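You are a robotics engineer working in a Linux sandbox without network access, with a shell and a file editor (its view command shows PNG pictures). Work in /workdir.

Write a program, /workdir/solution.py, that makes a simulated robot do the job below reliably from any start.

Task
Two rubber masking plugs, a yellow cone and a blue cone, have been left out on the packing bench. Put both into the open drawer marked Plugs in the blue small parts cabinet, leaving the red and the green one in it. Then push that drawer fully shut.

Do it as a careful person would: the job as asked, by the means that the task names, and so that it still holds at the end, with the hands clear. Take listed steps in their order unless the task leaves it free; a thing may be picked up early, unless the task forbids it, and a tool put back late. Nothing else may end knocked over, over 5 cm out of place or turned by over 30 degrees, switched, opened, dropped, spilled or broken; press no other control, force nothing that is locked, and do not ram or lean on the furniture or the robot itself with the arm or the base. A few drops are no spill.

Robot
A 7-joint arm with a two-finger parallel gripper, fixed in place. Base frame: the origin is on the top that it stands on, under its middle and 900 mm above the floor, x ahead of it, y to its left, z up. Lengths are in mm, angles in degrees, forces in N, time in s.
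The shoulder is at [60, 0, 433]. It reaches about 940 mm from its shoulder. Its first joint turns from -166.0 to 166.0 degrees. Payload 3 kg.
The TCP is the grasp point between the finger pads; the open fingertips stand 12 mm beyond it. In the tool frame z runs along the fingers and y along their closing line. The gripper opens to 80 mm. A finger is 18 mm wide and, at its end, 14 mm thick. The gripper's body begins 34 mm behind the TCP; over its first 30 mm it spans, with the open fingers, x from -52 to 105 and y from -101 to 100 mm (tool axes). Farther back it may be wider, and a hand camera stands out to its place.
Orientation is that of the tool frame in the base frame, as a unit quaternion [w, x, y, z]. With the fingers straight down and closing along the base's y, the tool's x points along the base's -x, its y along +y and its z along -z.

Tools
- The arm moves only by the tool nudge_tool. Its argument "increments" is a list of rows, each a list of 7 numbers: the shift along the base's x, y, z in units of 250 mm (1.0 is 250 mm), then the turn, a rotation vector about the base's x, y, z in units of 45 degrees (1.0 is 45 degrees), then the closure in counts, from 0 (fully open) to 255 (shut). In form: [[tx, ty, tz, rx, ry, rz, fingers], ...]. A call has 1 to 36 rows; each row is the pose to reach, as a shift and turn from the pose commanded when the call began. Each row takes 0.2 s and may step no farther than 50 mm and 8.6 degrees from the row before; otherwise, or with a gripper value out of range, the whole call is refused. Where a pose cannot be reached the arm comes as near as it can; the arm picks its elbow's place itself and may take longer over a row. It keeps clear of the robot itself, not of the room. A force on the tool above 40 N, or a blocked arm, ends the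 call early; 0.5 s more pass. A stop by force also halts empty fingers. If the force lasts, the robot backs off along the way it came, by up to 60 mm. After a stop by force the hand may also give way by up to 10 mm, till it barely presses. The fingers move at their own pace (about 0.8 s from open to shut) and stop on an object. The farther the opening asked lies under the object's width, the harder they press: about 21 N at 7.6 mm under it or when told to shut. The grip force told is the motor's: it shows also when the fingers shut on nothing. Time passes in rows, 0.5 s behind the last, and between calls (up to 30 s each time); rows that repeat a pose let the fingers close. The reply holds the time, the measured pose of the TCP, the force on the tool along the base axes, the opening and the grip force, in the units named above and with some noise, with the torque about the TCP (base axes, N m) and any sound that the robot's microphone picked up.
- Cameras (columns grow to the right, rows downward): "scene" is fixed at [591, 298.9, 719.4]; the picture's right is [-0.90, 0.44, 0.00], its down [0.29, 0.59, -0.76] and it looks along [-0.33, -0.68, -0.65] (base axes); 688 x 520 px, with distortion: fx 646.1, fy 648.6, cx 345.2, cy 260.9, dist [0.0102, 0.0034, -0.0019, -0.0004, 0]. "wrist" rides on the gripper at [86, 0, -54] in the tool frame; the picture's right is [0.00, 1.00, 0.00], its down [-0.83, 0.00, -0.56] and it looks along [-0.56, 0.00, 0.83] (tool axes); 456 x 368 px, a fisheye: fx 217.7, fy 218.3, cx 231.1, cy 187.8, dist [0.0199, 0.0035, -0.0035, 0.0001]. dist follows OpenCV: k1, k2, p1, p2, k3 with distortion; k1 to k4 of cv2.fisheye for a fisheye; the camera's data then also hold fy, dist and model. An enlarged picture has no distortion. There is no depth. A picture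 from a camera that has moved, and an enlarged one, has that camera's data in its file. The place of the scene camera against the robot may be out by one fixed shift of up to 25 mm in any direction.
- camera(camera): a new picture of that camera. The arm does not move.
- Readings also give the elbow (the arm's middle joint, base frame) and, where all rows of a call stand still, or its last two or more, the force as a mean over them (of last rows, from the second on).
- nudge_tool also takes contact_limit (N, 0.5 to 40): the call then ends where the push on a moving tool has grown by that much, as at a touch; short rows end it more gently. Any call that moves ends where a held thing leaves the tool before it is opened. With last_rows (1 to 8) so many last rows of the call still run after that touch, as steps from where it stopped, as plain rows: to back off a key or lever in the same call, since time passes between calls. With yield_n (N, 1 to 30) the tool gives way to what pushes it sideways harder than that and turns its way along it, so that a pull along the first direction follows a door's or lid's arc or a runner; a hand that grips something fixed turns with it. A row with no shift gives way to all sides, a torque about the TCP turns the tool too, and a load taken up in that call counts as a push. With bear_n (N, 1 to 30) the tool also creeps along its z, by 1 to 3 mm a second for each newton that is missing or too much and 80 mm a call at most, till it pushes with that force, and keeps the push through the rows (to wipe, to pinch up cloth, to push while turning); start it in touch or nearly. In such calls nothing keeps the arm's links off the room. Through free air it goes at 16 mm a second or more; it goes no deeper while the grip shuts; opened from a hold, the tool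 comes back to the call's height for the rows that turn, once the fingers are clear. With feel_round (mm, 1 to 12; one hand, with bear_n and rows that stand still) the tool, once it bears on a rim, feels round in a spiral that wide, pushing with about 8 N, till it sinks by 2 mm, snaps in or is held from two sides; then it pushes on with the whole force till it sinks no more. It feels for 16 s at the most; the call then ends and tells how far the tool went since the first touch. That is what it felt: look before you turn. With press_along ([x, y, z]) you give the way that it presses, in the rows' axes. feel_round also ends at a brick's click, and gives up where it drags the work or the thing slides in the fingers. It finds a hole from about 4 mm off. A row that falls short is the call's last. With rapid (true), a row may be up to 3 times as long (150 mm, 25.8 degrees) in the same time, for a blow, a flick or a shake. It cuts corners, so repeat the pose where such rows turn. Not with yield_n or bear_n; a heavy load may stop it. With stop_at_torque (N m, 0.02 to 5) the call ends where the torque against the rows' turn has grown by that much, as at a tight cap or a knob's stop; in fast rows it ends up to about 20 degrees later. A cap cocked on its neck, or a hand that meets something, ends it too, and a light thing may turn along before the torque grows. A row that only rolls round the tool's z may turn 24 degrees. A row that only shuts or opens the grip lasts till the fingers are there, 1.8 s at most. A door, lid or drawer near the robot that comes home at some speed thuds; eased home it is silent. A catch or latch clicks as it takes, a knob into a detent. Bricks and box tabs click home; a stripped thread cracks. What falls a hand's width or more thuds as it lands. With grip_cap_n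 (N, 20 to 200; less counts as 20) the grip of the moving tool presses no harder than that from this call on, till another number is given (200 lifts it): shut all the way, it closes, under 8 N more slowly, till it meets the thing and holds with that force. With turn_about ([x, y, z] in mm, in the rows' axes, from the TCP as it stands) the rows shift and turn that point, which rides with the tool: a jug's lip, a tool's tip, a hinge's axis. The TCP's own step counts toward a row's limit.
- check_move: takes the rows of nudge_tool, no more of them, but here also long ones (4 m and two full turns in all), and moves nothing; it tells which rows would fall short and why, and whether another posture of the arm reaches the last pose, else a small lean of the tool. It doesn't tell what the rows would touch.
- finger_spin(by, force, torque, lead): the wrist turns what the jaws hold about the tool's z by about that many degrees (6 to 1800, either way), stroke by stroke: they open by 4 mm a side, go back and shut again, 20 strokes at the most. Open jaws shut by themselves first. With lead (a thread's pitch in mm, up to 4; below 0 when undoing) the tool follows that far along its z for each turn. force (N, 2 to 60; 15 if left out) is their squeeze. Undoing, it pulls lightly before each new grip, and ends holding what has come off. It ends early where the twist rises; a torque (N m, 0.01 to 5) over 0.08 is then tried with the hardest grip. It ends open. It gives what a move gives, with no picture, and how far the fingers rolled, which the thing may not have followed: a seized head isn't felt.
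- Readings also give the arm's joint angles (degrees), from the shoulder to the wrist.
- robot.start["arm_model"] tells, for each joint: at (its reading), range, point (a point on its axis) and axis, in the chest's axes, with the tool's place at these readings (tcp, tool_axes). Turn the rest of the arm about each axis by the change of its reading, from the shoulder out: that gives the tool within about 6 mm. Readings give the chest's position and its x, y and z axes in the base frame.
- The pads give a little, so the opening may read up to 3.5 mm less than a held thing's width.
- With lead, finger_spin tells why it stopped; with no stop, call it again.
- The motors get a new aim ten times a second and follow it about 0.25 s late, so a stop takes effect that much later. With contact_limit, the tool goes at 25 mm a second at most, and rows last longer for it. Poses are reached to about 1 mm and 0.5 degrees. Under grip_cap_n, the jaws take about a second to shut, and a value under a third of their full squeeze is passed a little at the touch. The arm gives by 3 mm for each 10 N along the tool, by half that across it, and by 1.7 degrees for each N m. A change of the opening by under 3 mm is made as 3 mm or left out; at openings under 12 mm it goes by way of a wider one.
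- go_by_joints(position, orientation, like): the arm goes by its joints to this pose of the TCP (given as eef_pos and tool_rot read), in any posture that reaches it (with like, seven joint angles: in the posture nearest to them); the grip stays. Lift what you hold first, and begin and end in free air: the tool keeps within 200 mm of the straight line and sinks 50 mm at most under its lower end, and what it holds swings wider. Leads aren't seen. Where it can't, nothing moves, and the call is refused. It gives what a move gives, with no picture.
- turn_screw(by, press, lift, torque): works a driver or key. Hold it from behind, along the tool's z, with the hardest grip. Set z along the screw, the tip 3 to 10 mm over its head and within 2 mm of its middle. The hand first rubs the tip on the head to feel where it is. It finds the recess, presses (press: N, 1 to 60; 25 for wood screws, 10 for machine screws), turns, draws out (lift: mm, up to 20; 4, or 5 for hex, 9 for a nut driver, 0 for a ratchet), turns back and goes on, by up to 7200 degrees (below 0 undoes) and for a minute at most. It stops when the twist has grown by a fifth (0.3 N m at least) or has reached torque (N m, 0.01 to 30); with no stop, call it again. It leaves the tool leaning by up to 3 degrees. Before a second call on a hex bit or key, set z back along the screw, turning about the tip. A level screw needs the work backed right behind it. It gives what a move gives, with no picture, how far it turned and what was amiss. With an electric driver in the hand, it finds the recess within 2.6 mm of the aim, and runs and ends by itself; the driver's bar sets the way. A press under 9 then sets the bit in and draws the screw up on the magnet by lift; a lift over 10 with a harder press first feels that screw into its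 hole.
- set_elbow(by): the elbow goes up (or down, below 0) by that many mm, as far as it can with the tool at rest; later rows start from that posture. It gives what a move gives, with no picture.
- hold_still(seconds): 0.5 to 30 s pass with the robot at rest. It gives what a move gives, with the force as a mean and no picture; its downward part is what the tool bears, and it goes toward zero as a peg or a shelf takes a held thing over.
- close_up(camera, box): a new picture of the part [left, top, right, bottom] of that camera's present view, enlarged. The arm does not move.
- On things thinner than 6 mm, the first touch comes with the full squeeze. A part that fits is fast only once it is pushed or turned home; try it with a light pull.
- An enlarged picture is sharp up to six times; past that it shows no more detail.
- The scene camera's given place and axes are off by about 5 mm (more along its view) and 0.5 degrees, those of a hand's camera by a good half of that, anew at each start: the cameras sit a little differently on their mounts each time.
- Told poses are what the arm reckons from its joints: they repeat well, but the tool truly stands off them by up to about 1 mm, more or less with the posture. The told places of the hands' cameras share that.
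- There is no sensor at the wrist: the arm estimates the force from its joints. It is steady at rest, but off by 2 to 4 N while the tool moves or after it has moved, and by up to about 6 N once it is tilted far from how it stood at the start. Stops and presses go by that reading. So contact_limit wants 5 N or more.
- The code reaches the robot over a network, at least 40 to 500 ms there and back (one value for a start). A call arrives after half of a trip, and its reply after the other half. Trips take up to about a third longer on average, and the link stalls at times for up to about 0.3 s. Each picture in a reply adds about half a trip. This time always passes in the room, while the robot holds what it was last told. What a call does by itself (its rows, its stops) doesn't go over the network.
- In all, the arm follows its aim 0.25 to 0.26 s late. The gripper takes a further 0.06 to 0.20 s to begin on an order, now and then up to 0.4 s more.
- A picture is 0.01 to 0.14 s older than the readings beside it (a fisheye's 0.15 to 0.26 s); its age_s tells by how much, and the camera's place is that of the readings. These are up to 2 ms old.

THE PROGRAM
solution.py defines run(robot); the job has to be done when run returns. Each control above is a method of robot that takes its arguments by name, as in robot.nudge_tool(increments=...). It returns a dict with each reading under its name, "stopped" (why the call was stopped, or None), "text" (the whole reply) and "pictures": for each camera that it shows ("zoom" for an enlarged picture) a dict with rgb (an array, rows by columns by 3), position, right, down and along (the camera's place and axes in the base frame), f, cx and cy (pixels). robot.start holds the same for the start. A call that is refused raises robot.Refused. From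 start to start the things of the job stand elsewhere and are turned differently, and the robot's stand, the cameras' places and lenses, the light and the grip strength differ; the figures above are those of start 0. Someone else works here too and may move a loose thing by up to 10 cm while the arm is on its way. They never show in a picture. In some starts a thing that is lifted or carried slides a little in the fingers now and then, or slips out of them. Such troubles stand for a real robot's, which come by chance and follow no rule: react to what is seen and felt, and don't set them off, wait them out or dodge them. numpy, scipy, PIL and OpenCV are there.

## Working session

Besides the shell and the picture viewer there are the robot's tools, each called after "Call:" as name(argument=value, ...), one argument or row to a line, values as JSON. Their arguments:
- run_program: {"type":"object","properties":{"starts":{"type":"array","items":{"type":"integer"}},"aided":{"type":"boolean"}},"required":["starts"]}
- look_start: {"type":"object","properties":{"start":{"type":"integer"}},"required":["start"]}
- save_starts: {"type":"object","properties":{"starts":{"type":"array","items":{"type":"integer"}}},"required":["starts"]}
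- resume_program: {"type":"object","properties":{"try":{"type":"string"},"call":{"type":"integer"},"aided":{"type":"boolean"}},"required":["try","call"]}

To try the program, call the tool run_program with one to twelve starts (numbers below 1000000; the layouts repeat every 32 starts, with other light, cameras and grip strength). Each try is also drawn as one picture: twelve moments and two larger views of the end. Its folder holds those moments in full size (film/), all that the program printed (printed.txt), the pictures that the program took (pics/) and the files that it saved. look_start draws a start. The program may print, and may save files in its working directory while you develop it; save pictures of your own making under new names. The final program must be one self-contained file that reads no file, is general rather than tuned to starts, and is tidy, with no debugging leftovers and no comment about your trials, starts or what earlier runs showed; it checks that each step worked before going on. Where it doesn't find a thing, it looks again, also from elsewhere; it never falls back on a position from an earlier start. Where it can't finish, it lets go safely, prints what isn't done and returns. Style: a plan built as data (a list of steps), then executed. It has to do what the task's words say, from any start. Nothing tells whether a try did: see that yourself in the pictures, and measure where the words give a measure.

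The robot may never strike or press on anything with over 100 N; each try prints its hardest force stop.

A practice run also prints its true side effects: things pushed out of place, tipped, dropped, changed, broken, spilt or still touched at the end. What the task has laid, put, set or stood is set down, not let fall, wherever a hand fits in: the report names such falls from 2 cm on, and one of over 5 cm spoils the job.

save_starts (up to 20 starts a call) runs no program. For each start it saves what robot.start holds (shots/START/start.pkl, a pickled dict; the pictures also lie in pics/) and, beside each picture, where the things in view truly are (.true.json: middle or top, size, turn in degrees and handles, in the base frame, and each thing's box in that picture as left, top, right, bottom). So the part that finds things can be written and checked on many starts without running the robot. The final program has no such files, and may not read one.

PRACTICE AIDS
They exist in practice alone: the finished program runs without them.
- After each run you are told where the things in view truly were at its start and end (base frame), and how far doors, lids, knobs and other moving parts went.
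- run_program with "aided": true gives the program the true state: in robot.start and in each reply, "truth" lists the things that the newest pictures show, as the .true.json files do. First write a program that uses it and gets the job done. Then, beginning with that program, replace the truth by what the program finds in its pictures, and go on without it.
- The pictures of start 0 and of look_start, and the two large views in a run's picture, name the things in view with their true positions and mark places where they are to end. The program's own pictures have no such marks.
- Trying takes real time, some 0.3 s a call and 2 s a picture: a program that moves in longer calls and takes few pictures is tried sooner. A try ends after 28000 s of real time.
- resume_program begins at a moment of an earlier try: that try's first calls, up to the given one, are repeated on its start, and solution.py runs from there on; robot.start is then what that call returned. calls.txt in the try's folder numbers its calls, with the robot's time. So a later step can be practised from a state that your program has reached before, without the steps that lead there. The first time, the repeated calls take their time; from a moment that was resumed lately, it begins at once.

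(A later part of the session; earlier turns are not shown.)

```bash
cd /workdir; cat src/40_robot.py src/50_view.py src/60_cabinet.py
```

```text
# ---------------------------------------------------------------- driving the robot

TOUCH = 8.0


def counts(opening):
    return int(round(255 * (1 - opening / 80)))


class Arm:
    """The robot's controls in terms of poses. It keeps the trail by which it entered a tight place."""

    def __init__(self, robot):
        self.robot, self.reading, self.opening, self.trail = robot, robot.start, 80.0, []

    @property
    def p(self):
        return np.array(self.reading['eef_pos'], float)

    @property
    def R(self):
        return Rotation.from_quat(self.reading['tool_rot'], scalar_first=True).as_matrix()

    @property
    def q(self):
        return np.array(self.reading['joint angles'], float)

    @property
    def force(self):
        return np.array(self.reading['force'], float)

    @property
    def width(self):
        return self.reading['grip_width']

    @property
    def holding(self):
        return self.opening == 0 and 9 < self.width < 32

    def follow(self, p, R, **limits):
        """Move the tool through poses that lie close together. Tells whether nothing stopped it."""
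        for k in range(0, len(p), 30):
            shift = (np.asarray(p[k:k + 30]) - self.p) / 250
            turn = Rotation.from_matrix(np.asarray(R[k:k + 30]) @ self.R.T).as_rotvec(degrees=True) / 45
            rows = np.c_[shift, turn, np.full(len(shift), counts(self.opening))]
            self.reading = self.robot.nudge_tool(increments=rows.tolist(), **limits)
            if self.reading['stopped'] or 'out of reach' in self.reading['text']:
                return False
        return True

    def move(self, p, step=20.0, **limits):
        line = np.linspace(self.p, p, 2 + int(np.linalg.norm(p - self.p) / step))[1:]
        return self.follow(line, [self.R] * len(line), **limits)

    def grip(self, *openings):
        """Take the jaws through these openings, with the arm at rest."""
        if openings != (self.opening,):
            self.opening = openings[-1]
            rows = [[0, 0, 0, 0, 0, 0, counts(opening)] for opening in openings + openings[-1:] * 2]
            self.reading = self.robot.nudge_tool(increments=rows)

    def close(self):
        """Shut the jaws gently, so that a finger slides the plug to the middle rather than tipping it."""
        self.grip(*np.arange(self.opening - 4, 18, -4), 0.0)

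    def travel(self, route):
        """Go through postures by the joints, in parts so short that the tool keeps to the planned line."""
        for goal in route:
            for q in np.linspace(self.q, goal, 2 + int(np.abs(goal - self.q)[:6].max() / 50))[1:]:
                p, R = tool_pose(q)
                orientation = Rotation.from_matrix(R[0]).as_quat(scalar_first=True)
                self.reading = self.robot.go_by_joints(position=p[0].tolist(), orientation=orientation.tolist(),
                                                       like=q.tolist())
                if self.reading['stopped']:
                    raise Setback(f"a move was stopped ({self.reading['stopped']})")

    def enter(self, room, p, R):
        """Feel along poses into a tight place, a few at a time, as long as the links stay clear."""
        for k in range(0, len(p), 8):
            q = self.q[None]
            for pose in zip(p[k:k + 8], R[k:k + 8]):
                q, _ = solve_joints(q, *pose, 3)
                if room.arm_clearance(q)[0] < -4.5:
                    raise Setback('the arm has drifted into a posture that leaves no room')
            poses = [(self.p, self.R), *zip(p[k:k + 8], R[k:k + 8])]
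            free = self.follow(p[k:k + 8], R[k:k + 8], contact_limit=TOUCH)
            self.trail += poses[:int(np.argmin([np.linalg.norm(pose[0] - self.p) for pose in poses]))]
            if not free:
                return False
        return True

    def leave(self):
        """Go back along the trail."""
        for _ in range(4):
            if not self.trail:
                return
            p, R = zip(*self.trail[::-1])
            if self.follow(p, R):
                self.trail = []
            else:
                del self.trail[len(p) - int(np.argmin(np.linalg.norm(np.array(p) - self.p, axis=1))):]
        raise Unfinished('the hand cannot get back out')


# ---------------------------------------------------------------- pictures

def behind_box(eye, points, low, high):
    """Whether the box hides each point from the eye."""
    span = points - eye + 1e-9
    a, b = (np.array(low) - eye) / span, (np.array(high) - eye) / span
    enter, leave = np.minimum(a, b).max(-1), np.maximum(a, b).min(-1)
    return (enter < leave) & (leave > 0) & (enter < 1 - 5 / np.linalg.norm(span, axis=-1))


def sample(image, pixels):
    return map_coordinates(image, np.moveaxis(pixels[..., ::-1], -1, 0), order=1)


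@dataclass(frozen=True)
class View:
    """A picture with its camera's place and, for the hand's camera, the tool's pose and the opening."""
    picture: dict
    eye: np.ndarray
    axes: np.ndarray
    hand: tuple = None

    @classmethod
    def of(cls, picture, hand=None):
        axes = Rotation.from_matrix([picture['right'], picture['down'], picture['along']]).as_matrix()
        return cls(picture, np.array(picture['position'], float), axes, hand)

    def remounted(self, mount):
        """The view with its camera shifted and turned along its own axes."""
        turn = Rotation.from_rotvec(mount[3:], degrees=True).as_matrix()
        return replace(self, eye=self.eye + mount[:3] @ self.axes, axes=turn @ self.axes)

    @property
    def lens(self):
        p = self.picture
        return np.array([p['f'], p.get('fy', p['f'])]), np.array([p['cx'], p['cy']]), p.get('model') == 'fisheye'

    def stretch(self, radius):
        k = self.picture.get('dist', (0, 0))
        return 1 + k[0] * radius ** 2 + k[1] * radius ** 4 + (k[2] * radius ** 6 if self.lens[2] else 0)

    def project(self, points):
        focal, middle, fisheye = self.lens
        c = (points - self.eye) @ self.axes.T
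        side = np.hypot(c[..., 0], c[..., 1]) + 1e-9
        angle = np.arctan2(side, c[..., 2])
        radius = np.minimum(angle, 1.5) if fisheye else np.tan(np.minimum(angle, 1.2))
        return c[..., :2] * (radius * self.stretch(radius) / side)[..., None] * focal + middle

    def rays(self, pixels):
        focal, middle, fisheye = self.lens
        flat = (pixels - middle) / focal
        radius = seen = np.linalg.norm(flat, axis=-1, keepdims=True) + 1e-9
        for _ in range(4):
            radius = seen / self.stretch(radius)
        angle = radius if fisheye else np.arctan(radius)
        return np.concatenate([flat / seen * np.sin(angle), np.cos(angle)], -1) @ self.axes

    def on_level(self, pixels, z):
        rays = self.rays(pixels)
        return self.eye + rays * (z - self.eye[2]) / np.minimum(rays[..., 2:], -1e-3)

    def shows(self, points, room):
        """Whether each point is in the picture and not hidden by the robot, the cabinet or the clutter."""
        pixels, (_, middle, fisheye) = self.project(points), self.lens
        size = np.array(self.picture['rgb'].shape[1::-1])
        seen = ((pixels > 2) & (pixels < size - 3)).all(-1)
        if fisheye:
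            seen &= np.linalg.norm(pixels - middle, axis=-1) < 0.51 * size[0]
        body = [((-900, -900, PANEL_TOP), (900, 0, CABINET_TOP)), ((-900, -900, 0), (-WALL_OUT, 0, CABINET_TOP)),
                ((WALL_OUT, -900, 0), (900, 0, CABINET_TOP))]
        blinds = [(lambda x: x, [PLATE, ((-95, -75, 100), (130, 75, 480))]),
                  (room.cabinet.local, body + drawer_boxes(room.cabinet.slide))]
        blinds += [(block.local, [block.box]) for block in room.clutter]
        if self.hand:
            p, R, half = self.hand[0], self.hand[1], self.hand[2] / 2
            blinds.append((lambda x: (x - p) @ R, [((-26, -104, -120), (24, 104, -31)),
                                                   ((-12, half - 3, -34), (12, half + 27, 14)),
                                                   ((-12, -half - 27, -34), (12, 3 - half, 14))]))
        for into, boxes in blinds:
            eye, ends = into(self.eye), into(points)
            for box in boxes:
                seen &= ~behind_box(eye, ends, *box)
        return seen

    def logs(self, blur):
        return np.log(cv2.GaussianBlur(self.picture['rgb'].astype(np.float32), (0, 0), blur) + 4)

    def tints(self, room):
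        """Red and blue against green for each pixel, as logarithms, less those of the bench."""
        logs = self.logs(0.8)
        tints = logs[..., ::2] - logs[..., 1:2]
        bench = room.cabinet.to_base(grid(np.arange(-400, 150, 10), np.arange(50, 340, 10), [0]))
        x, y = self.project(bench[self.shows(bench, room)]).astype(int).T
        tints -= np.median(tints[y, x] if len(x) > 30 else tints.reshape(-1, 2), 0)
        return tints[..., 0], tints[..., 1]


# ---------------------------------------------------------------- finding the cabinet

GAP, RIM, STEP, BAR, OUTLINE = range(5)


def cabinet_lines():
    """Points on the cabinet's lines: place at slide 0, the axis along the line, its kind, whether it slides."""
    lines = [((-560, 0, 10.8 + ROW * k), (400, 0, 10.8 + ROW * k), GAP, 0) for k in (1, 2, 3)]
    lines += [((COLUMN * k, 0, 100 if abs(k) < 1 else 20), (COLUMN * k, 0, 345), GAP, 0) for k in np.arange(-2.5, 2)]
    lines += [((-560, 0, z), (400, 0, z), OUTLINE, 0) for z in (6, CABINET_TOP - 3)]
    lines += [((-PANEL_HALF + 5, -2, PANEL_TOP), (PANEL_HALF - 5, -2, PANEL_TOP), RIM, 1),
              ((-PANEL_HALF + 5, 0, PANEL_FOOT), (PANEL_HALF - 5, 0, PANEL_FOOT), STEP, 1),
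              ((-24, BAR_OUT, BAR_Z), (24, BAR_OUT, BAR_Z), BAR, 1)]
    for side in (-1, 1):
        wall = side * (WALL_IN + WALL_OUT) / 2
        lines += [((wall, -115, WALL_TOP), (wall, -12, WALL_TOP), RIM, 1),
                  ((side * PANEL_HALF, -2, PANEL_FOOT + 4), (side * PANEL_HALF, -2, PANEL_TOP - 4), STEP, 1),
                  ((side * BAR_HALF, 6, BAR_Z), (side * BAR_HALF, 22, BAR_Z), BAR, 1)]
    rows = []
    for a, b, kind, slides in lines:
        span = np.subtract(b, a)
        rows += [(*p, span.argmax(), kind, slides) for p in np.linspace(a, b, 2 + int(span.max() / (6 if slides else 14)))]
    rows = np.array(rows)
    return rows[:, :3], rows[:, 3].astype(int), rows[:, 4].astype(int), rows[:, 5] > 0


LINE_POINTS, LINE_AXIS, LINE_KIND, LINE_SLIDES = cabinet_lines()


def edge_planes(view):
    """For each pixel: how sharp an edge it shows, its ray, and the normal of the plane through edge and eye."""
    logs = view.logs(0.9)
    gx, gy = cv2.Sobel(logs, -1, 1, 0) / 8, cv2.Sobel(logs, -1, 0, 1) / 8
    xx, xy, yy = (cv2.GaussianBlur((a * b).mean(2), (0, 0), 1.6) for a, b in ((gx, gx), (gx, gy), (gy, gy)))
    angle = np.arctan2(2 * xy, xx - yy) / 2
    sharp = np.sqrt(np.maximum(np.hypot(xx - yy, 2 * xy) - 0.4 * (xx + yy), 0))
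    pixels = np.dstack(np.meshgrid(np.arange(logs.shape[1]), np.arange(logs.shape[0])))
    rays = view.rays(pixels)
    normals = unit(np.cross(rays, view.rays(pixels + np.dstack([-np.sin(angle), np.cos(angle)]))))
    return sharp / (sharp + 0.03), rays, normals


def fit_to_line(rays, normals, direction, slack):
    return np.exp(-(normals @ direction) ** 2 / np.maximum(1 - (rays @ direction) ** 2, 1e-3) / slack ** 2)


def spot_cabinet(view):
    """Search one picture for the cabinet by its lines. Gives the best match and its strength."""
    sharp, rays, normals = edge_planes(view)
    strong = (sharp > 0.45) & (fit_to_line(rays, normals, UP, 0.1) < 0.3)
    yaws = np.arange(0, 180, 0.5)
    votes = fit_to_line(rays[strong][::3], normals[strong][::3], heading(yaws).T, 0.04).sum(0)
    peak = yaws[(votes + 0.5 * np.roll(votes, 180)).argmax()]
    lifts = [0] if view.hand else np.arange(-30, 31, 5)
    best = (-np.inf, None)
    for yaw in peak + np.arange(0, 360, 90):
        frame = Frame(0, 0, yaw)
        maps = [(sharp * fit_to_line(rays, normals, d, 0.2)).astype(np.float32) for d in frame.axes.T]
        maps = [cv2.GaussianBlur(m, (0, 0), 1.5) - cv2.GaussianBlur(m, (0, 0), 12) for m in maps]

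        def match(points, axis, shifts):
            pixels = view.project(frame.to_base(points + shifts[:, None])).astype(np.float32)
            return sum(cv2.remap(maps[k], pixels[:, axis == k], None, cv2.INTER_LINEAR).sum(1) for k in set(axis))

        eye = frame.local(view.eye)
        depths = grid([frame.local(view.on_level(view.lens[1], 100))[0]], np.arange(-700, min(-80, eye[1] - 30), 4), lifts)
        if not len(depths):
            continue
        rows = (LINE_AXIS == 0) & ~LINE_SLIDES
        depths = depths[np.argsort(-match(LINE_POINTS[rows], LINE_AXIS[rows], depths))[:3 + 2 * len(lifts)]]
        shifts = (depths[:, None] + grid(np.arange(-500, 500, 5), [0], [0])).reshape(-1, 3)
        fixed = match(LINE_POINTS[~LINE_SLIDES], LINE_AXIS[~LINE_SLIDES], shifts)
        for slide in np.arange(110, DRAWER_TRAVEL, 10):
            total = fixed + 1.5 * match(LINE_POINTS[LINE_SLIDES], LINE_AXIS[LINE_SLIDES], shifts + [0, slide, 0])
            if total.max() > best[0]:
                best = total.max(), Cabinet(*frame.to_base(shifts[total.argmax()])[:2], yaw, slide)
    return best[1], best[0]


def line_points(cabinet):
    return cabinet.to_base(LINE_POINTS + np.outer(LINE_SLIDES, [0, cabinet.slide, 0]))


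def line_responses(view, cabinet, offsets):
    """How much the picture looks like each point's line at offsets across it; and the pixels and directions."""
    points, grey = line_points(cabinet), view.logs(0.7).mean(2)
    at = view.project(points)
    along = unit(view.project(points + cabinet.axes.T[LINE_AXIS]) - at)
    across = along[:, ::-1] * [1, -1]
    scale = (view.lens[0][0] / np.linalg.norm(points - view.eye, axis=1))[:, None]

    def profile(aside):
        pixels = at[:, None] + across[:, None] * (offsets + aside)[..., None]
        return sum(sample(grey, pixels + k * along[:, None]) for k in (-1.5, 0, 1.5)) / 3

    def step(aside):
        return np.abs(profile(aside + 1) - profile(aside - 1))

    middle, left, right = (profile(k * (2.5 * scale + 1.2)) for k in (0, -1, 1))
    kinds = [np.minimum(left, right) - middle, middle - np.maximum(left, right), step(0 * scale),
             np.sqrt(step(BAR_RADIUS * scale) * step(-BAR_RADIUS * scale)), 0 * middle]
    return np.choose(LINE_KIND[:, None], kinds) * view.shows(points, Room(cabinet))[:, None], at, across


def fit_cabinet(views, cabinet, mount):
    """Fit the cabinet and the mount of the hand's camera to the lines in the views. Also gives the share matched."""
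    x = np.r_[cabinet.x, cabinet.y, cabinet.yaw, cabinet.slide, mount]
    prior, doubt = np.r_[x[:4], np.zeros(6)], np.array([30, 30, 5, 30, 1.5, 1.5, 1.5, 0.15, 0.15, 0.15])
    for reach in (6, 4, 2.5, 2):
        offsets, marks = np.arange(-reach, reach + 0.1, 0.25), []
        for view in views:
            response, at, across = line_responses(view.remounted(x[4:]), Cabinet(*x[:4]), offsets)
            peak = response.argmax(1)
            good = (response.max(1) > 0.08) & (peak > 0) & (peak < len(offsets) - 1)
            marks.append((view, good, (at + across * offsets[peak, None])[good], across[good]))

        def misfit(x):
            points = line_points(Cabinet(*x[:4]))
            return np.concatenate([((view.remounted(x[4:]).project(points[good]) - seen) * across).sum(1)
                                   for view, good, seen, across in marks] + [(x - prior) / doubt * 0.4])

        fit = least_squares(misfit, x, loss='soft_l1', f_scale=0.4)
        x = fit.x
    cabinet = Cabinet(*x[:4])
    expected = sum((view.shows(line_points(cabinet), Room(cabinet)) & (LINE_KIND != OUTLINE)).sum() for view in views)
    return cabinet, x[4:], (np.abs(fit.fun[:-10]) < 0.8).sum() / max(expected, 100)


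def measure_slide(views, cabinet):
    """How far the drawer stands out, by the lines of its panel and handle."""
    front = LINE_SLIDES & (LINE_POINTS[:, 1] > -5)

    def match(slide):
        return sum(np.clip(line_responses(view, replace(cabinet, slide=slide), np.zeros(1))[0][front], 0, 0.4).sum()
                   for view in views)

    coarse = max(np.arange(0, DRAWER_TRAVEL + 1, 2), key=match)
    return max(coarse + np.arange(-2, 2.1, 0.5), key=match)
```

```bash
cd /workdir; cat src/70_things.py src/80_moves.py
```

```text
# ---------------------------------------------------------------- finding plugs and clutter

COLOURS = {
    'yellow': lambda red, blue: (blue < -0.65) & (red > -0.3) & (red < -0.35 * blue),
    'blue': lambda red, blue: (blue - red > 0.6) & (blue > 0.25),
    'red': lambda red, blue: (red > 0.5) & (blue > -0.45 * red),
    'green': lambda red, blue: (red < -0.45) & (blue < 0.15),
}
BENCH_LOW, BENCH_HIGH = np.array([-560, 5]), np.array([200, 385])
COMPASS = heading(np.arange(0, 360, 22.5))[:, :2]


@dataclass(frozen=True)
class Sighting:
    """A blob of a plug's colour: its pixels, and the plug's middle if it rests on the bench or in the drawer."""
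    view: View
    pixels: np.ndarray
    place: np.ndarray
    floor: float

    def agrees(self, p):
        ray = unit(self.place - self.view.eye)
        return np.linalg.norm(np.cross(p - self.view.eye, ray)) < 11


def blobs(mask, least):
    count, labels, stats, _ = cv2.connectedComponentsWithStats(mask.astype(np.uint8))
    return [np.argwhere(labels == k)[:, ::-1] for k in range(1, count) if stats[k, cv2.CC_STAT_AREA] >= least]


def sight_plugs(view, room, mask):
    """The blobs of the mask that can be a plug by their place and size, the likeliest first."""
    found = []
    for pixels in blobs(mask, 12):
        for floor in (DRAWER_FLOOR, 0.0):
            place = view.on_level(pixels.mean(0), floor + PLUG_HEIGHT / 2)
            local = room.cabinet.local(place)[:2]
            on_bench = (BENCH_LOW < local).all() and (local < BENCH_HIGH).all() and not room.cabinet.holds(place)
            if not (room.cabinet.holds(place) if floor else on_bench):
                continue
            rims = Plug(place, UP).rims()
            outline = cv2.convexHull(view.project(rims).astype(np.float32))
            size = len(pixels) / max(cv2.contourArea(outline), 1)
            if 0.2 < size < 1.8 and view.shows(np.vstack([rims, place]), room).mean() > 0.2:
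                found.append((abs(np.log(size)), Sighting(view, pixels, place, floor)))
                break
    return [sighting for _, sighting in sorted(found, key=lambda f: f[0])]


def outline_misfit(points, view, pixels):
    """How far the outline of the points overshoots the pixels, in each direction of the picture."""
    return (view.project(points) @ COMPASS.T).max(0) - (pixels @ COMPASS.T).max(0) - 0.5


def outline_shown(points, view, room):
    """The directions in which nothing cuts the outline of the points."""
    outer = points[(view.project(points) @ COMPASS.T).argmax(0)]
    return view.shows(outer + 3 * unit(outer - points.mean(0)) * [1, 1, 0], room)


def fit_plug(sightings, room):
    """Fit a standing, an upturned and a lying cone to the sightings, and take the one that fits best."""
    first, fits = sightings[0], []
    slope = (PLUG_FOOT - PLUG_TIP) / PLUG_HEIGHT

    def standing(x):
        return Plug(np.r_[x[:2], first.floor + PLUG_HEIGHT / 2], UP)

    def upturned(x):
        return replace(standing(x), axis=-UP)

    def lying(x):
        return Plug(np.r_[x[:2], first.floor + (PLUG_FOOT + PLUG_TIP) / 2], unit(heading(x[3]) - slope * UP))

    for shape, turn, doubt in [(standing, 0, 1), (upturned, 0, 2)] + [(lying, turn, 1.7) for turn in range(0, 360, 90)]:
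        x = np.r_[first.place[:2], 0, turn]
        for _ in range(2):
            shown = [outline_shown(shape(x).rims(), s.view, room) for s in sightings]

            def misfit(x):
                rims = shape(x).rims()
                return np.concatenate([(outline_misfit(rims, s.view, s.pixels) - x[2])[use]
                                       for s, use in zip(sightings, shown)]
                                      + [[x[2] - 0.3, (x[3] - turn) / 500], (x[:2] - first.place[:2]) / 15])

            fit = least_squares(misfit, x, loss='cauchy', f_scale=0.8, x_scale=[1, 1, 0.5, 10], max_nfev=25)
            x = fit.x
        fits.append((doubt * (fit.cost / len(fit.fun) + 0.04), shape(x)))
    return min(fits, key=lambda f: f[0])[1]


def brown_mask(view, room):
    """Where the view shows card and packing paper, with tape and highlights filled in."""
    red, blue = view.tints(room)
    plugs = np.uint8(COLOURS['yellow'](red, blue) | COLOURS['red'](red, blue))
    brown = (cv2.GaussianBlur(red - blue, (0, 0), 0.8) > 0.17) & (red > 0.04) & (cv2.dilate(plugs, np.ones((7, 7))) == 0)
    mask = np.zeros(brown.shape, np.uint8)
    for pixels in blobs(cv2.morphologyEx(np.uint8(brown), cv2.MORPH_OPEN, np.ones((3, 3))), 60):
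        cv2.fillConvexPoly(mask, cv2.convexHull(pixels.astype(np.int32)), 1)
    return mask


def find_clutter(views, cabinet):
    """Carve the space over the bench by the brown patches in the views, and box what is left."""
    room, cell = Room(cabinet), 3.0
    masks = [brown_mask(view, room) for view in views]
    us, vs = np.arange(-480, 460, cell), np.arange(10, 420, cell)
    floor = cabinet.to_base(grid(us, vs, [0]))
    height, left = np.zeros(len(floor)), np.arange(len(floor))
    for z in np.arange(8, 130, 3):
        points, votes, carved = floor[left] + z * UP, 0, False
        for view, mask in zip(views, masks):
            shown, brown = view.shows(points, room), sample(mask, view.project(points)) > 0
            votes, carved = votes + (shown & brown), carved | (shown & ~brown)
        left = left[~carved & (votes > 0)]
        height[left] = z
    height, blocks = height.reshape(len(us), len(vs)), []
    for cells in blobs(cv2.morphologyEx(np.uint8(height > 15), cv2.MORPH_OPEN, np.ones((5, 5))), 150):
        tops = np.sort(height[cells[:, 1], cells[:, 0]])[::-1]
        top = tops[(tops * np.arange(len(tops)) ** 1.5).argmax()]
        cells = cells[height[cells[:, 1], cells[:, 0]] >= top]
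        corners = cabinet.to_base(np.c_[us[cells[:, 1]], vs[cells[:, 0]], 0 * cells[:, 0]])[:, :2]
        (x, y), (length, width), yaw = cv2.minAreaRect(np.float32(corners))
        blocks.append(Block(x, y, yaw, length - cell, width - cell, max(top, 0.4 * max(length, width))))
    return tuple(blocks)


# ---------------------------------------------------------------- choosing grasps, places and pushes

SQUARE = 18.0       # A plug taken with no more pitch than this can go straight into the drawer.
NARROW, WIDE, HELD = 36.0, 80.0, 19.0
FINGERTIP, DEEP, SHALLOW = 12.0, 17.0, 3.5
STRIP_BACK, STRIP_HALF, STRIP_LOW = 92.0, 28.0, 40.5
TIGHTEST = -3.0


def grasp_poses(plug, x):
    """Poses and costs for rows of yaw, pitch, roll, the depth of the grip and a shift along the pads."""
    yaw, pitch, roll, depth, along = x.T
    R = tool_axes(yaw, pitch, roll)
    middle = plug.centre + np.outer(PLUG_HEIGHT / 2 - depth / 2, UP)
    back = FINGERTIP - depth / 2 - PLUG_TIP * np.abs(R[:, 2, 1])
    p = middle - R[..., 2] * back[:, None] + R[..., 0] * along[:, None]
    cost = (0.05 * np.abs(pitch) + 3 * (np.abs(pitch) > SQUARE) + 0.13 * np.abs(roll) + 0.6 * np.abs(along)
            + 0.2 * (DEEP - depth) + 0.03 * (DEEP - depth) ** 2)
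    if plug.lying:
        turn = np.degrees(np.arcsin(np.abs(R[..., 1] @ plug.axis)))
        skew = np.minimum(turn, 90 - turn)
        cost += 0.015 * skew ** 2 + 3 * (turn > 45) + 4 * np.maximum(DEEP - 3 - depth, 0)
    return p, R, cost


def unlike(q):
    """The first postures of a list, leaving out those that have three close ones before them."""
    keep = []
    for k in range(len(q)):
        if len(keep) < 30 and (np.abs(q[keep] - q[k]).max(1) < 25).sum() < 3:
            keep.append(k)
    return keep


def rank_grasps(room, plug, near):
    """Rank the plain grasps of a plug. Where those are tight, search all that can hold it and refine the best."""
    room = replace(room, openings=(NARROW, HELD))
    x = grid(np.arange(0, 360, 7.5) + room.cabinet.yaw % 7.5, np.arange(-60, 46, 15), [0], [DEEP], [0])
    q, pose, gap, merit = ranked = rank_poses(room, *grasp_poses(plug, x), 13, near)
    if len(gap) and gap[0] >= 11:
        return ranked
    low, high = [-360, -70, -30, SHALLOW, -5], [360, 70, 30, DEEP, 5]
    x = np.vstack([x, RANDOM.uniform(low, high, (12000, 5))])
    q, pose, gap, merit = rank_poses(room, *grasp_poses(plug, x), 13, near, most=1500)
    x = x[pose]
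    for spread in 0.8 ** np.arange(14):
        x, q, gap, merit = (a[unlike(q)] for a in (x, q, gap, merit))
        noise = RANDOM.normal(size=(30 * len(x), 6)) * spread * [6, 5, 5, 2, 1.5, 10]
        varied = np.clip(x.repeat(30, 0) + noise[:, :5], low, high)
        p, R, cost = grasp_poses(plug, varied)
        joints, ok = solve_joints(q.repeat(30, 0) + np.outer(noise[:, 5], np.eye(7)[2]), p, R, 8, keep_third=True)
        gaps = room.clearance(joints[ok])
        merits = gap_worth(gaps, 13) - cost[ok] - posture_cost(joints[ok], near)
        order = np.argsort(-np.r_[merit, merits])
        x, q, gap, merit = (np.concatenate(pair)[order]
                            for pair in ((x, varied[ok]), (q, joints[ok]), (gap, gaps), (merit, merits)))
    return q, np.arange(len(q)), gap, merit


def plan_grasp(room, plug, start):
    """The best way to a grasp, or None."""
    with_plug = replace(room, plugs=room.plugs + (plug,), openings=(NARROW,))
    return find_way(with_plug, start, rank_grasps(room, plug, start), TIGHTEST)


def held_plug(plug, p, R):
    """The plug in the tool frame, once the jaws have centred it."""
    axis = plug.axis @ R
    return Plug((plug.centre - p) @ R * [1, 0, 1], unit(axis * [1, abs(axis[1]) > 0.8, 1]))


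def resting_height(load, R):
    """How far the TCP is over the floor when the load rests on it."""
    return -(load.rims() @ R[..., 2, :].T).min(0)


def way_into_drawer(room, start, p):
    """The way straight down to p. Only the strip behind the panel leaves room for the hand, and only crosswise."""
    bare, R = replace(room, plugs=()), tool_axes([room.cabinet.yaw + 90])
    return find_way(bare, start, rank_poses(bare, p[None], R, np.zeros(1), 15, start, hand=False), TIGHTEST, 80)


def plan_stowing(room, start, avoid):
    """The way to a place in the drawer where load and fingers are clear of the walls and of the other plugs."""
    cabinet, R = room.cabinet, tool_axes(room.cabinet.yaw + 90)
    reach = STRIP_HALF - room.openings[0] / 2
    spots = grid(np.linspace(-reach, reach, 13), np.arange(STRIP_BACK, cabinet.slide - 26),
                 [max(DRAWER_FLOOR + resting_height(room.load, R), STRIP_LOW)])
    p = cabinet.to_base(spots)
    own = np.vstack([finger_balls(*room.openings), room.load.balls()])
    other = np.vstack([plug.balls() for plug in room.plugs] + [(0, 0, 1e4, 0)])
    apart = np.linalg.norm((p[:, None] + own[:, :3] @ R.T)[:, :, None] - other[:, :3], axis=-1)
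    apart = (apart - own[:, 3:] - other[:, 3]).min((1, 2))
    cost = -np.minimum(apart, 7) + 0.15 * np.abs(np.abs(spots[:, 0]) - 11) + 0.15 * np.abs(spots[:, 1] - 98)
    for place in avoid:
        cost += 4 * (np.linalg.norm((p - place)[:, :2], axis=1) < 5)
    return way_into_drawer(room, start, p[cost.argmin()])


def plan_sweep(room, start, plug):
    """The way for shut fingers to come down beside a plug in the drawer, and where they end to push it aside."""
    cabinet = room.cabinet
    u, v, _ = cabinet.local(plug.centre)
    side, v = np.copysign(1, u), np.clip(v, STRIP_BACK + 3, cabinet.slide - 29)
    first, last = cabinet.to_base([[side * max(abs(u) - 33, 2 - STRIP_HALF), v, STRIP_LOW + 1],
                                   [side * 11, v, STRIP_LOW + 1]])
    return way_into_drawer(room, start, first), last


def plan_relay(room, open_slide, start, pitch):
    """The way to set the load down where it can be taken again with the fingers straight down."""
    cabinet = replace(room.cabinet, slide=open_slide)
    u, v, yaw = grid(np.arange(-280, 60, 20), np.arange(150, 310, 20), np.arange(0, 360, 45)).T
    places = cabinet.to_base(np.c_[u, v, 0 * u + 21])
    far = 0.02 * np.linalg.norm(places - tool_pose(start)[0], axis=1) + 0.02 * np.abs(v - 200)
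    pose = rank_poses(replace(room, cabinet=cabinet, load=None, openings=(NARROW,)), places,
                      tool_axes(cabinet.yaw + yaw), far, 18, start)[1]
    spots = pose // 8
    spots = spots[np.sort(np.unique(spots, return_index=True)[1])[:14]] * 8
    rank, yaw, tilt = grid(np.arange(len(spots)), np.arange(0, 360, 15), [0, 10, 20]).T
    R = tool_axes(cabinet.yaw + yaw, pitch - np.sign(pitch) * tilt)
    p = places[spots[rank.astype(int)]] * [1, 1, 0] - R @ room.load.centre * [1, 1, 0]
    p[:, 2] = resting_height(room.load, R)
    return find_way(room, start, rank_poses(room, p, R, 0.2 * (rank + tilt), 13, start), TIGHTEST, straight=15)


def plan_slide(room, start, target):
    """The way to the handle's bar, to push or draw it with shut fingers; and the TCP's v at the end of that."""
    cabinet = room.cabinet
    way = np.sign(target - cabinet.slide)
    steep = grid([-12, 0, 12], [90, 270], [-25, -15, 0, 15, 25])
    flat = grid([-12, 0, 12], np.arange(225, 316, 15), [-52, -57, -62, -68])
    u, yaw, pitch = (steep if way > 0 else np.vstack([steep, flat])).T
    R = tool_axes(cabinet.yaw + yaw, pitch)
    z = BAR_Z + np.where(pitch < -40, 17 * np.cos(np.radians(pitch)), 3)
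    balls = finger_balls(0)
    tips = balls[:, :3] @ R.transpose(0, 2, 1) @ cabinet.axes
    chord = (balls[:, 3] + BAR_RADIUS) ** 2 - (tips[..., 2] + z[:, None] - BAR_Z) ** 2
    v = BAR_OUT - way * np.where(chord > 0, way * tips[..., 1] + np.sqrt(np.abs(chord)), 0).max(1)
    q, pose = postures(cabinet.to_base(np.c_[u, v + target, z]), R)
    gap = np.full(len(q), np.inf)
    for slide in np.linspace(target, cabinet.slide - way * (3 if way > 0 else 8), 10):
        q, ok = solve_joints(q, cabinet.to_base(np.c_[u, v + slide, z])[pose], R[pose], 4)
        moved = replace(room, cabinet=replace(cabinet, slide=np.clip(slide, *sorted([target, cabinet.slide]))),
                        handle=False)
        gap = np.minimum(gap, np.where(ok, np.minimum(moved.clearance(q), 2 * joint_room(q)), -99))
    merit = gap_worth(gap, 13) - 0.05 * np.abs(yaw[pose] % 180 - 90) - 0.1 * np.abs(u[pose]) - posture_cost(q, start)
    order = np.argsort(-merit)
    found = find_way(room, start, (q[order], pose[order], gap[order], merit[order]), 0)
    return found, (v[found.choice] + target if found else None)
```

```bash
cd /workdir; cat src/90_job.py; cat t_sl.py; cat dev/trace.py; cat ed.py lg.sh
```

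```text
# ---------------------------------------------------------------- the job

# Places to look from: u, v and z of the TCP, the camera's side as a turn from u, and the pitch.
OVERVIEW, FRONT, INSIDE = (-50, 250, 410, 90, 5), (-20, 200, 190, 90, 0), (0, 160, 170, 270, -19)
SURVEY = [FRONT, (-130, 210, 230, 180, 0), INSIDE, (-90, 210, 230, 0, 10)]
SEARCH = [(-150, 150, 140, 0, 15), (-200, 230, 330, 90, -10), (-130, 260, 150, 45, 15), (-220, 170, 300, 270, -20),
          (90, 220, 230, 135, 0), (60, 240, 240, 20, 0)]
LOOSE, KEPT = ('blue', 'yellow'), ('red', 'green')
OPEN, EASED = 130.0, 66.0
PUSH, ATTEMPTS = 30.0, 14


class Job:
    """The steps of the job, and what has been seen so far."""

    def __init__(self, robot):
        self.robot, self.arm = robot, Arm(robot)
        self.cabinet, self.mount, self.clutter = None, np.zeros(6), ()
        self.plugs, self.sightings, self.stale = {}, {}, False

    def room(self, without=(), **changes):
        plugs = tuple(plug for colour, plug in self.plugs.items() if colour not in without)
        return replace(Room(self.cabinet, self.clutter, plugs), **changes)

    @property
    def open(self):
        return self.cabinet.slide > OPEN - 5

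    def stowed(self, colour):
        return colour in self.plugs and self.cabinet.holds(self.plugs[colour].centre)

    def contents(self):
        return [colour for colour in self.plugs if self.stowed(colour)]

    # Looking

    def snapshot(self):
        picture = self.robot.camera(camera='wrist')['pictures']['wrist']
        return View.of(picture, (self.arm.p, self.arm.R, self.arm.width))

    def go_to(self, station, room):
        """Take the hand to a place to look from, or as near to it as there is room."""
        change = grid([0, -50, 50, 120], [0, 40, 80], [0, 50, 100], [0, -20, 20, -40, 40], [0, -15, 15])
        x, cabinet = change + station, room.cabinet
        ranked = rank_poses(room, cabinet.to_base(x[:, :3]), tool_axes(cabinet.yaw + x[:, 3], x[:, 4]),
                            np.abs(change) @ [0.05, 0.05, 0.05, 0.15, 0.1], 35, self.arm.q)
        way = find_way(room, self.arm.q, ranked, ROOMY)
        if not way:
            raise Setback('there is no way to a place to look from')
        self.arm.travel(way.route)

    def view_from(self, station):
        self.go_to(station, self.room())
        self.arm.grip(WIDE)
        return self.snapshot()

    def notice(self, view):
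        """Bring the places of the plugs up to date with a new view."""
        view, room = view.remounted(self.mount), self.room()
        tints = view.tints(room)
        for colour, test in COLOURS.items():
            seen, known = sight_plugs(view, room, test(*tints)), self.plugs.get(colour)
            same = [s for s in seen if known and s.agrees(known.centre)]
            if known and not same and not view.shows(known.rims(), room).all():
                continue
            if not seen:
                self.forget(colour)
                continue
            newest = (same or seen)[0]
            earlier = self.sightings.get(colour, []) if same else []
            self.sightings[colour] = [newest] + earlier[:3]
            self.plugs[colour] = fit_plug(self.sightings[colour], room)

    def forget(self, colour):
        self.plugs.pop(colour, None)
        self.sightings.pop(colour, None)

    def survey(self, views=()):
        """Look from all sides: fit the cabinet, box the clutter and find the plugs anew."""
        views = [*views, *map(self.view_from, SURVEY)]
        cabinet, mount, share = fit_cabinet(views, self.cabinet, self.mount)
        if share < 0.35:
            raise Setback('the cabinet does not match the pictures')
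        true = [view.remounted(mount) for view in views]
        slide = measure_slide(true, cabinet)
        if abs(slide - cabinet.slide) > 3:
            cabinet, mount, _ = fit_cabinet(views, replace(cabinet, slide=slide), mount)
        self.cabinet, self.mount, self.clutter = cabinet, mount, find_clutter(true, cabinet)
        self.plugs, self.sightings, self.stale = {}, {}, False
        for view in views:
            self.notice(view)

    def search(self, colour):
        if colour not in self.plugs:
            self.survey()
        for station in SEARCH:
            if colour not in self.plugs:
                self.notice(self.view_from(station))
        if colour not in self.plugs:
            raise Unfinished(f'the {colour} plug is nowhere to be seen')
        return self.plugs[colour]

    def confirm(self, colour, plug):
        """Look once more. Tells whether the plug is just where the plan has it."""
        self.notice(self.snapshot())
        now = self.plugs.get(colour)
        if not now or np.linalg.norm((now.centre - plug.centre)[:2]) > 12:
            raise Setback(f'the {colour} plug is not where it was')
        return np.linalg.norm((now.centre - plug.centre)[:2]) < 3 and abs(now.axis @ plug.axis) > 0.9

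    # Handling

    def approach(self, way, opening):
        self.arm.travel(way.route)
        self.arm.grip(opening)

    def reach(self, way, what, part=slice(None)):
        p, R = way.p[part], way.R[part]
        if not self.arm.enter(way.room, p, R) and np.linalg.norm(self.arm.p - p[-1]) > 4:
            raise Setback(f'the hand met something on its way to {what}')

    def pick(self, colour, way):
        """Take the plug and lift it. Gives it as it sits in the hand, or None if a closer look asks for a new plan."""
        arm, plug = self.arm, self.plugs[colour]
        near = max(1, int((np.linalg.norm(way.p - way.p[-1], axis=1) > 38).sum()))
        self.approach(way, NARROW)
        for part in (slice(near), slice(near, None)):
            if not self.confirm(colour, plug):
                return arm.leave()
            self.reach(way, f'the {colour} plug', part)
        load = held_plug(self.plugs[colour], arm.p, arm.R)
        self.forget(colour)
        arm.close()
        arm.leave()
        self.check_hold(colour)
        return load

    def check_hold(self, colour):
        if not self.arm.holding:
            raise Setback(f'the {colour} plug is not between the fingers')

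    def set_down(self, colour, way, slack):
        """Lower the plug by the planned way and let go, if it stops within slack of the end. Tells whether it did."""
        arm = self.arm
        arm.travel(way.route)
        self.check_hold(colour)
        arm.enter(way.room, way.p, way.R)
        self.check_hold(colour)
        down = np.linalg.norm(arm.p - way.p[-1]) < slack
        if down:
            load = way.room.load
            self.plugs[colour] = Plug(way.p[-1] + way.R[-1] @ load.centre, way.R[-1] @ load.axis)
            arm.grip(arm.width + 6)
        arm.leave()
        return down

    def put_down(self, colour, load, pitch):
        """Set the held plug in the drawer if grasp and drawer allow it, else on a free part of the bench."""
        tried = []
        for slack in (8, 12, 17):
            room = self.room(load=load, openings=(self.arm.width + 6,))
            direct = abs(pitch) <= SQUARE and self.open
            way = plan_stowing(room, self.arm.q, tried) if direct else plan_relay(room, OPEN, self.arm.q, pitch)
            if way and self.set_down(colour, way, slack):
                return direct
            tried += [way.p[-1]] if way else []
        raise Setback(f'the {colour} plug could not be set down')

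    def slide_drawer(self, target):
        """Push or draw the drawer by its handle, then look how far it stands out."""
        arm, cabinet = self.arm, self.cabinet
        way, end = plan_slide(self.room(self.contents(), openings=(0.0,)), arm.q, target)
        if not way:
            raise Setback("there is no way to the drawer's handle")
        self.approach(way, 0.0)
        self.reach(way, "the drawer's handle")
        out = cabinet.axes[:, 1]
        first = arm.p
        goal = first + out * (end - cabinet.local(first)[1])
        if target:
            arm.move(goal + out * np.sign(target - cabinet.slide), step=5, contact_limit=PUSH)
        else:
            arm.move(goal + 6 * out, step=5, contact_limit=PUSH)
            arm.move(goal - 14 * out, step=1.5, contact_limit=float(np.clip(PUSH - arm.force @ out, 8, PUSH)))
        moved = cabinet.local(arm.p)[1] - end + target - cabinet.slide
        self.shift_drawer(np.clip(cabinet.slide + moved, 0, DRAWER_TRAVEL))
        if abs(arm.R[2, 2]) > 0.8:
            arm.move(arm.p - out * np.sign(moved) * 4)
            arm.trail = [(p + out * (cabinet.local(arm.p)[1] - cabinet.local(first)[1]), R) for p, R in arm.trail]
        else:
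            arm.move(first)
        arm.leave()
        seen = measure_slide([self.view_from(FRONT).remounted(self.mount)], self.cabinet)
        if abs(seen - self.cabinet.slide) > 12:
            self.shift_drawer(seen)

    def shift_drawer(self, slide):
        """Note that the drawer, with all that lies in it, now stands out by slide."""
        shift = self.cabinet.axes[:, 1] * (slide - self.cabinet.slide)
        for colour in self.contents():
            self.plugs[colour] = replace(self.plugs[colour], centre=self.plugs[colour].centre + shift)
            self.sightings.pop(colour, None)
        self.cabinet = replace(self.cabinet, slide=slide)

    def let_go(self):
        """Get the hand empty and out of any tight place; a held plug is first lowered to the bench."""
        arm = self.arm
        arm.leave()
        if arm.holding:
            way = plan_relay(self.room(load=Plug(np.array([0, 0, 8.0]), -UP), openings=(NARROW,)), OPEN, arm.q, 0)
            if way:
                arm.travel(way.route)
                arm.enter(way.room, way.p, way.R)
            arm.grip(NARROW)
            arm.leave()

    # The steps

    def find_cabinet(self):
        arm = self.arm
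        arm.move(np.r_[arm.p[:2], 480], step=40)
        guess, _ = spot_cabinet(View.of(self.robot.camera(camera='scene')['pictures']['scene']))
        for swing in (0, 40, -40, 80, -80):
            turned = Frame(0, 0, swing).to_base([guess.x, guess.y, 0])
            self.go_to(OVERVIEW, Room(Cabinet(*turned[:2], guess.yaw + swing, guess.slide)))
            view = self.snapshot()
            self.cabinet, strength = spot_cabinet(view)
            if strength > 95:
                self.survey([view])
                return True
        raise Setback('the cabinet with its open drawer is not in view')

    def choose_grasp(self, colour):
        """Plan the grasp with the drawer open or, where that is much roomier, with the drawer eased in."""
        def plan(slide):
            room = self.room([colour], cabinet=replace(self.cabinet, slide=slide))
            return plan_grasp(room, self.plugs[colour], self.arm.q)

        slide = self.cabinet.slide
        way = plan(slide if self.open else OPEN)
        if not way or way.gap < (5 if self.open else 9):
            eased = plan(slide if slide < EASED + 10 else EASED)
            if eased and (not way or eased.gap > way.gap + 4):
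                return eased
        if not way:
            raise Setback(f'the hand has no room to take the {colour} plug')
        return way

    def stow(self, colour):
        """Fetch the plug and put it down, till a look shows it in the drawer."""
        self.search(colour)
        if self.stowed(colour):
            return True
        way = self.choose_grasp(colour)
        if way.room.cabinet != self.cabinet:
            self.slide_drawer(way.room.cabinet.slide)
            self.stale = True
        elif load := self.pick(colour, way):
            if self.put_down(colour, load, np.degrees(np.arcsin(-way.R[-1, 2, 0]))):
                self.forget(colour)
                self.notice(self.view_from(INSIDE))
        return False

    def make_room(self, colour):
        """Push the plug toward the drawer's wall, so that the fingers fit in beside it with the next one."""
        arm, plug = self.arm, self.search(colour)
        u, v, _ = self.cabinet.local(plug.centre)
        if abs(u) > 24 or v < STRIP_BACK - 12:
            return True
        way, end = plan_sweep(self.room(openings=(0.0,)), arm.q, plug)
        if not way:
            raise Setback('there is no way into the drawer')
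        self.approach(way, 0.0)
        self.reach(way, f'the side of the {colour} plug')
        arm.move(end, step=5, contact_limit=TOUCH)
        arm.move(way.p[-1], step=10)
        arm.leave()
        self.forget(colour)
        self.notice(self.view_from(INSIDE))
        return False

    def check_drawer(self):
        """Make sure that all four plugs are seen in the drawer."""
        self.notice(self.view_from(INSIDE))
        for colour in LOOSE:
            if not self.stowed(colour):
                self.stow(colour)
                return False
        return True

    def shut(self):
        self.slide_drawer(0)
        return self.cabinet.slide < 2


PLAN = [
    ('find the cabinet and the plugs', Job.find_cabinet, ()),
    ('put the blue plug into the drawer', Job.stow, ('blue',)),
    ('make room beside it', Job.make_room, ('blue',)),
    ('put the yellow plug into the drawer', Job.stow, ('yellow',)),
    ('see that the plugs are in the drawer', Job.check_drawer, ()),
    ('push the drawer shut', Job.shut, ()),
]


def carry_out(job, step, args):
    """Repeat a step till it reports that its aim is reached. After a setback, look at everything anew."""
    trouble = 'it did not get there'
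    for _ in range(ATTEMPTS):
        try:
            if job.stale:
                job.let_go()
                if job.cabinet:
                    job.survey()
            if step(job, *args):
                return
        except (Setback, job.robot.Refused) as setback:
            trouble, job.stale = setback, True
            print(f'  setback: {setback}')
    raise Unfinished(trouble)


def run(robot):
    job = Job(robot)
    for done, (name, step, args) in enumerate(PLAN):
        try:
            carry_out(job, step, args)
            print(f'done: {name}')
        except Unfinished as reason:
            print(f"not done ({reason}): {'; '.join(name for name, _, _ in PLAN[done:])}")
            with suppress(Setback, Unfinished, robot.Refused):
                job.let_go()
            return
import pickle,numpy as np,sol as S,sys,cv2
from dataclasses import replace
np.set_printoptions(precision=1,suppress=True,linewidth=200)
front=S.LINE_SLIDES&(S.LINE_POINTS[:,1]>-5);sl=np.arange(0,153,2.)
kinds=[front&(S.LINE_KIND==S.RIM),front&(S.LINE_KIND==S.STEP)&(S.LINE_AXIS==0),front&(S.LINE_KIND==S.STEP)&(S.LINE_AXIS==2),front&(S.LINE_KIND==S.BAR)]
for r in sys.argv[1:]:
    d=pickle.load(open(f'runs/{r}/shots.pkl','rb'));cab=S.Cabinet(*d['cab'],0.)
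    n=0
    for k,sh in enumerate(d['shots']):
        if np.linalg.norm(cab.local(sh['hand'][0])-[-20,200,190])>8: continue
        n+=1
        if n>5 and k<len(d['shots'])-1: continue
        v=S.View.of(sh['pic'],sh['hand']).remounted(d['mount'])
        Rr=np.array([np.clip(S.line_responses(v,replace(cab,slide=s),np.arange(-.5,.6,.5))[0].max(1),0,.15) for s in sl])/.15
        M=np.array([Rr[:,m].mean(1) for m in kinds]).T;t=M.sum(1);i=t.argmax();j=np.where(abs(sl-sl[i])>14,t,0).argmax()
        print(r,k,sl[i],M[i],'| 2nd',sl[j],M[j])


import pickle as _pk, time as _time, traceback as _tb
np.set_printoptions(precision=1,suppress=True,linewidth=200)
_LOG=open('log.txt','w');_SHOTS=[];_J=[]
def _log(*a): print(*a,file=_LOG,flush=True)
def _desc(w):
    if not w: return 'NONE'
    cab=w.room.cabinet;e=Rotation.from_matrix(cab.axes.T@w.R[-1]@np.diag([1,-1,-1])).as_euler('ZYX',degrees=True)
    return f'gap {w.gap:.1f} m {w.merit:.0f} {cab.local(w.p[-1])} ypr {e.round()} s {cab.slide:.0f} n {len(w.route)}/{len(w.p)} q {w.route[-1].round()}'
def _wrap(name):
    f=globals()[name]
    def g(*a,**k):
        t=_time.time();r=f(*a,**k);_log(name,_desc(r[0] if isinstance(r,tuple) else r),'%.0fs'%(_time.time()-t));return r
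    globals()[name]=g
for _n in ('plan_grasp','plan_stowing','plan_relay','plan_slide','plan_sweep'): _wrap(_n)
def _wrap2(name,fmt):
    f=globals()[name]
    def g(*a,**k):
        r=f(*a,**k);_log(name,fmt(r));return r
    globals()[name]=g
_wrap2('spot_cabinet',lambda r:(np.array([r[0].x,r[0].y,r[0].yaw,r[0].slide]),round(r[1])))
_wrap2('fit_cabinet',lambda r:(np.array([r[0].x,r[0].y,r[0].yaw,r[0].slide]),r[1],round(r[2],2)))
_wrap2('measure_slide',lambda r:r)
_wrap2('find_clutter',lambda r:[np.array([b.x,b.y,b.yaw,b.length,b.width,b.top]).round().astype(int).tolist() for b in r])
_snap,_notice,_init,_run=Job.snapshot,Job.notice,Job.__init__,run
def _s(self):
    v=_snap(self);_SHOTS.append(dict(pic=v.picture,hand=v.hand,t=self.arm.reading['t']));return v
def _n2(self,view):
    _notice(self,view)
    _log('  see',' '.join(f'{c[0]}{self.cabinet.local(p.centre)}{"" if p.axis[2]>.7 else p.axis}x{len(self.sightings.get(c,[]))}' for c,p in self.plugs.items()))
def _i(self,robot): _init(self,robot);_J.append(self)
Job.snapshot,Job.notice,Job.__init__=_s,_n2,_i
class _Spy:
    def __init__(s,r): s.r=r;s.start=r.start;s.Refused=r.Refused;s.n=0
    def __getattr__(s,n):
        f=getattr(s.r,n)
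        def g(**k):
            s.n+=1
            try: r=f(**k)
            except s.r.Refused as e: _log(s.n,n,'REFUSED',e);raise
            if 'eef_pos' in r:
                j=_J[0];p=np.array(r['eef_pos']);p=j.cabinet.local(p) if j.cabinet else p
                snd=r['text'][r['text'].lower().find('sound'):][:60] if 'sound' in r['text'].lower() else ''
                if n=='nudge_tool' or r['stopped']: _log(f' {s.n}',n[:5],p,'w',r['grip_width'],'F',r['force'],np.round(r['joint angles']).astype(int),(r['stopped'] or '')[:90],snd)
            return r
        return g
_print=print
def print(*a,**k):
    _print(*a,**k)
    if 'file' not in k: _log(*a)
def run(robot):
    t=_time.time()
    try: _run(_Spy(robot))
    finally:
        j=_J[0];_pk.dump(dict(shots=_SHOTS,cab=j.cabinet and (j.cabinet.x,j.cabinet.y,j.cabinet.yaw),mount=j.mount),open('shots.pkl','wb'));_log('real %.0fs'%(_time.time()-t))
def sub(f,a,b):
    f='/workdir/src/'+f;s=open(f).read();assert s.count(a)==1,(f,a,s.count(a));open(f,'w').write(s.replace(a,b))
def between(f,a,b,new):
    f='/workdir/src/'+f;s=open(f).read();assert s.count(a)==1,(f,a,s.count(a));i=s.index(a);j=s.index(b,i+1) if b else len(s);open(f,'w').write(s[:i]+new+s[j:])
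#!/bin/bash
# compact log
sed -E 's/ \[[- 0-9]+\] (stopped[^;]{0,45})?.*$/ \1/; s/ q \[.*\] / /; s/ +/ /g; s/\[ /[/g' /workdir/runs/$1/log.txt | sed -n "${2:-1},${3:-400}p" | cut -c1-150
```

```bash
cd /workdir; ls runs runs/013* runs/014* | head -60; python t_sl.py $(cd runs; ls -d 013/* 014/* | grep -v png | head -20) 2>&1 | head -70
```

```text
runs:
004_start19
005_start5
006_start5
007_start5
008_start18
009_start0
009_start3
012_start0
012_start5
013_start1
013_start2
013_start4
013_start7
014_start19
014_start27
014_start29
014_start3
015_start19
016_start19

runs/013_start1:
calls.txt
film
film.png
log.txt
pics
printed.txt
shots.pkl
solution.py

runs/013_start2:
calls.txt
film
film.png
log.txt
pics
printed.txt
shots.pkl
solution.py

runs/013_start4:
calls.txt
film
film.png
log.txt
pics
printed.txt
shots.pkl
solution.py

runs/013_start7:
calls.txt
film
film.png
log.txt
pics
printed.txt
shots.pkl
solution.pyls: cannot access '013/*': No such file or directory
ls: cannot access '014/*': No such file or directory
```

```bash
cd /workdir; python t_sl.py 013_start1 013_start2 013_start4 013_start7 014_start27 014_start29 014_start3 014_start19 012_start0 012_start5 2>&1 | head -70
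```

```text
013_start1 1 130.0 [0.5 0.9 0.7 0.9] | 2nd 42.0 [0.1 0.9 0.4 0.6]
013_start1 7 130.0 [0.2 0.8 0.6 0.8] | 2nd 44.0 [0.  0.9 0.4 0.7]
013_start1 13 130.0 [0.2 0.9 0.7 0.8] | 2nd 44.0 [0.1 0.9 0.4 0.6]
013_start1 19 130.0 [0.1 0.9 0.6 0.8] | 2nd 44.0 [0.  0.8 0.4 0.6]
013_start1 29 8.0 [0.4 1.  1.  0.7] | 2nd 24.0 [0.  0.5 0.6 0.4]
013_start2 1 130.0 [0.2 0.9 0.6 0.9] | 2nd 58.0 [0.  1.  0.2 0.6]
013_start2 11 8.0 [0.3 1.  1.  0.8] | 2nd 24.0 [0.  0.6 0.6 0.4]
013_start4 1 130.0 [0.5 0.8 1.  0.8] | 2nd 40.0 [0.  0.9 0.5 0.6]
013_start4 11 2.0 [0.4 1.  1.  0.7] | 2nd 18.0 [0.  0.4 0.9 0.7]
013_start4 12 10.0 [0.4 1.  1.  0.8] | 2nd 30.0 [0.1 0.5 0.4 0.4]
013_start7 1 130.0 [0.6 0.8 1.  0.8] | 2nd 44.0 [0.  0.9 0.3 0.7]
013_start7 11 8.0 [0.5 1.  1.  0.8] | 2nd 24.0 [0.  0.6 0.6 0.4]
013_start7 12 8.0 [0.4 1.  1.  0.7] | 2nd 24.0 [0.  0.5 0.6 0.4]
014_start27 1 128.0 [0.2 0.8 0.6 0.8] | 2nd 40.0 [0.1 0.9 0.4 0.7]
014_start27 5 128.0 [0.6 0.8 0.7 0.9] | 2nd 44.0 [0.  1.  0.3 0.7]
014_start27 19 10.0 [0.4 1.  1.  0.7] | 2nd 30.0 [0.1 0.4 0.5 0.4]
014_start29 1 130.0 [0.4 0.8 0.6 0.9] | 2nd 42.0 [0.1 0.9 0.3 0.7]
014_start29 5 68.0 [0.5 0.9 0.5 1. ] | 2nd 0.0 [0.  0.4 0.6 0.3]
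014_start29 6 68.0 [0.5 0.9 0.5 1. ] | 2nd 0.0 [0.  0.4 0.6 0.2]
014_start29 12 130.0 [0.2 0.7 0.6 0.9] | 2nd 46.0 [0.1 0.8 0.3 0.6]
014_start29 13 130.0 [0.2 0.7 0.6 0.9] | 2nd 46.0 [0.  0.9 0.3 0.6]
014_start29 41 2.0 [0.1 1.  1.  0.8] | 2nd 18.0 [0.  0.6 0.7 0.7]
014_start3 1 130.0 [0.5 0.8 1.  0.8] | 2nd 44.0 [0.1 1.  0.3 0.7]
014_start3 11 130.0 [0.4 0.8 1.  0.8] | 2nd 44.0 [0.1 0.9 0.4 0.7]
014_start3 17 128.0 [0.2 0.8 0.7 0.8] | 2nd 56.0 [0.  0.9 0.1 0.6]
014_start3 22 130.0 [0.3 0.8 1.  0.8] | 2nd 42.0 [0.  1.  0.4 0.7]
014_start3 28 130.0 [0.4 0.9 1.  0.8] | 2nd 42.0 [0.1 0.9 0.4 0.7]
014_start19 1 132.0 [0.2 0.9 1.  0.9] | 2nd 46.0 [0.1 0.9 0.3 0.7]
014_start19 11 130.0 [0.3 0.9 0.6 0.8] | 2nd 60.0 [0.  1.  0.1 0.7]
014_start19 17 130.0 [0.3 0.9 0.6 0.9] | 2nd 60.0 [0.  0.9 0.1 0.7]
014_start19 23 130.0 [0.3 0.9 0.6 0.8] | 2nd 60.0 [0.  1.  0.1 0.7]
014_start19 29 130.0 [0.3 0.9 0.6 0.9] | 2nd 60.0 [0.  1.  0.1 0.7]
012_start0 1 130.0 [0.3 0.9 1.  0.9] | 2nd 46.0 [0.  0.9 0.4 0.7]
012_start5 1 130.0 [0.5 0.8 1.  0.8] | 2nd 44.0 [0.  1.  0.4 0.7]
```

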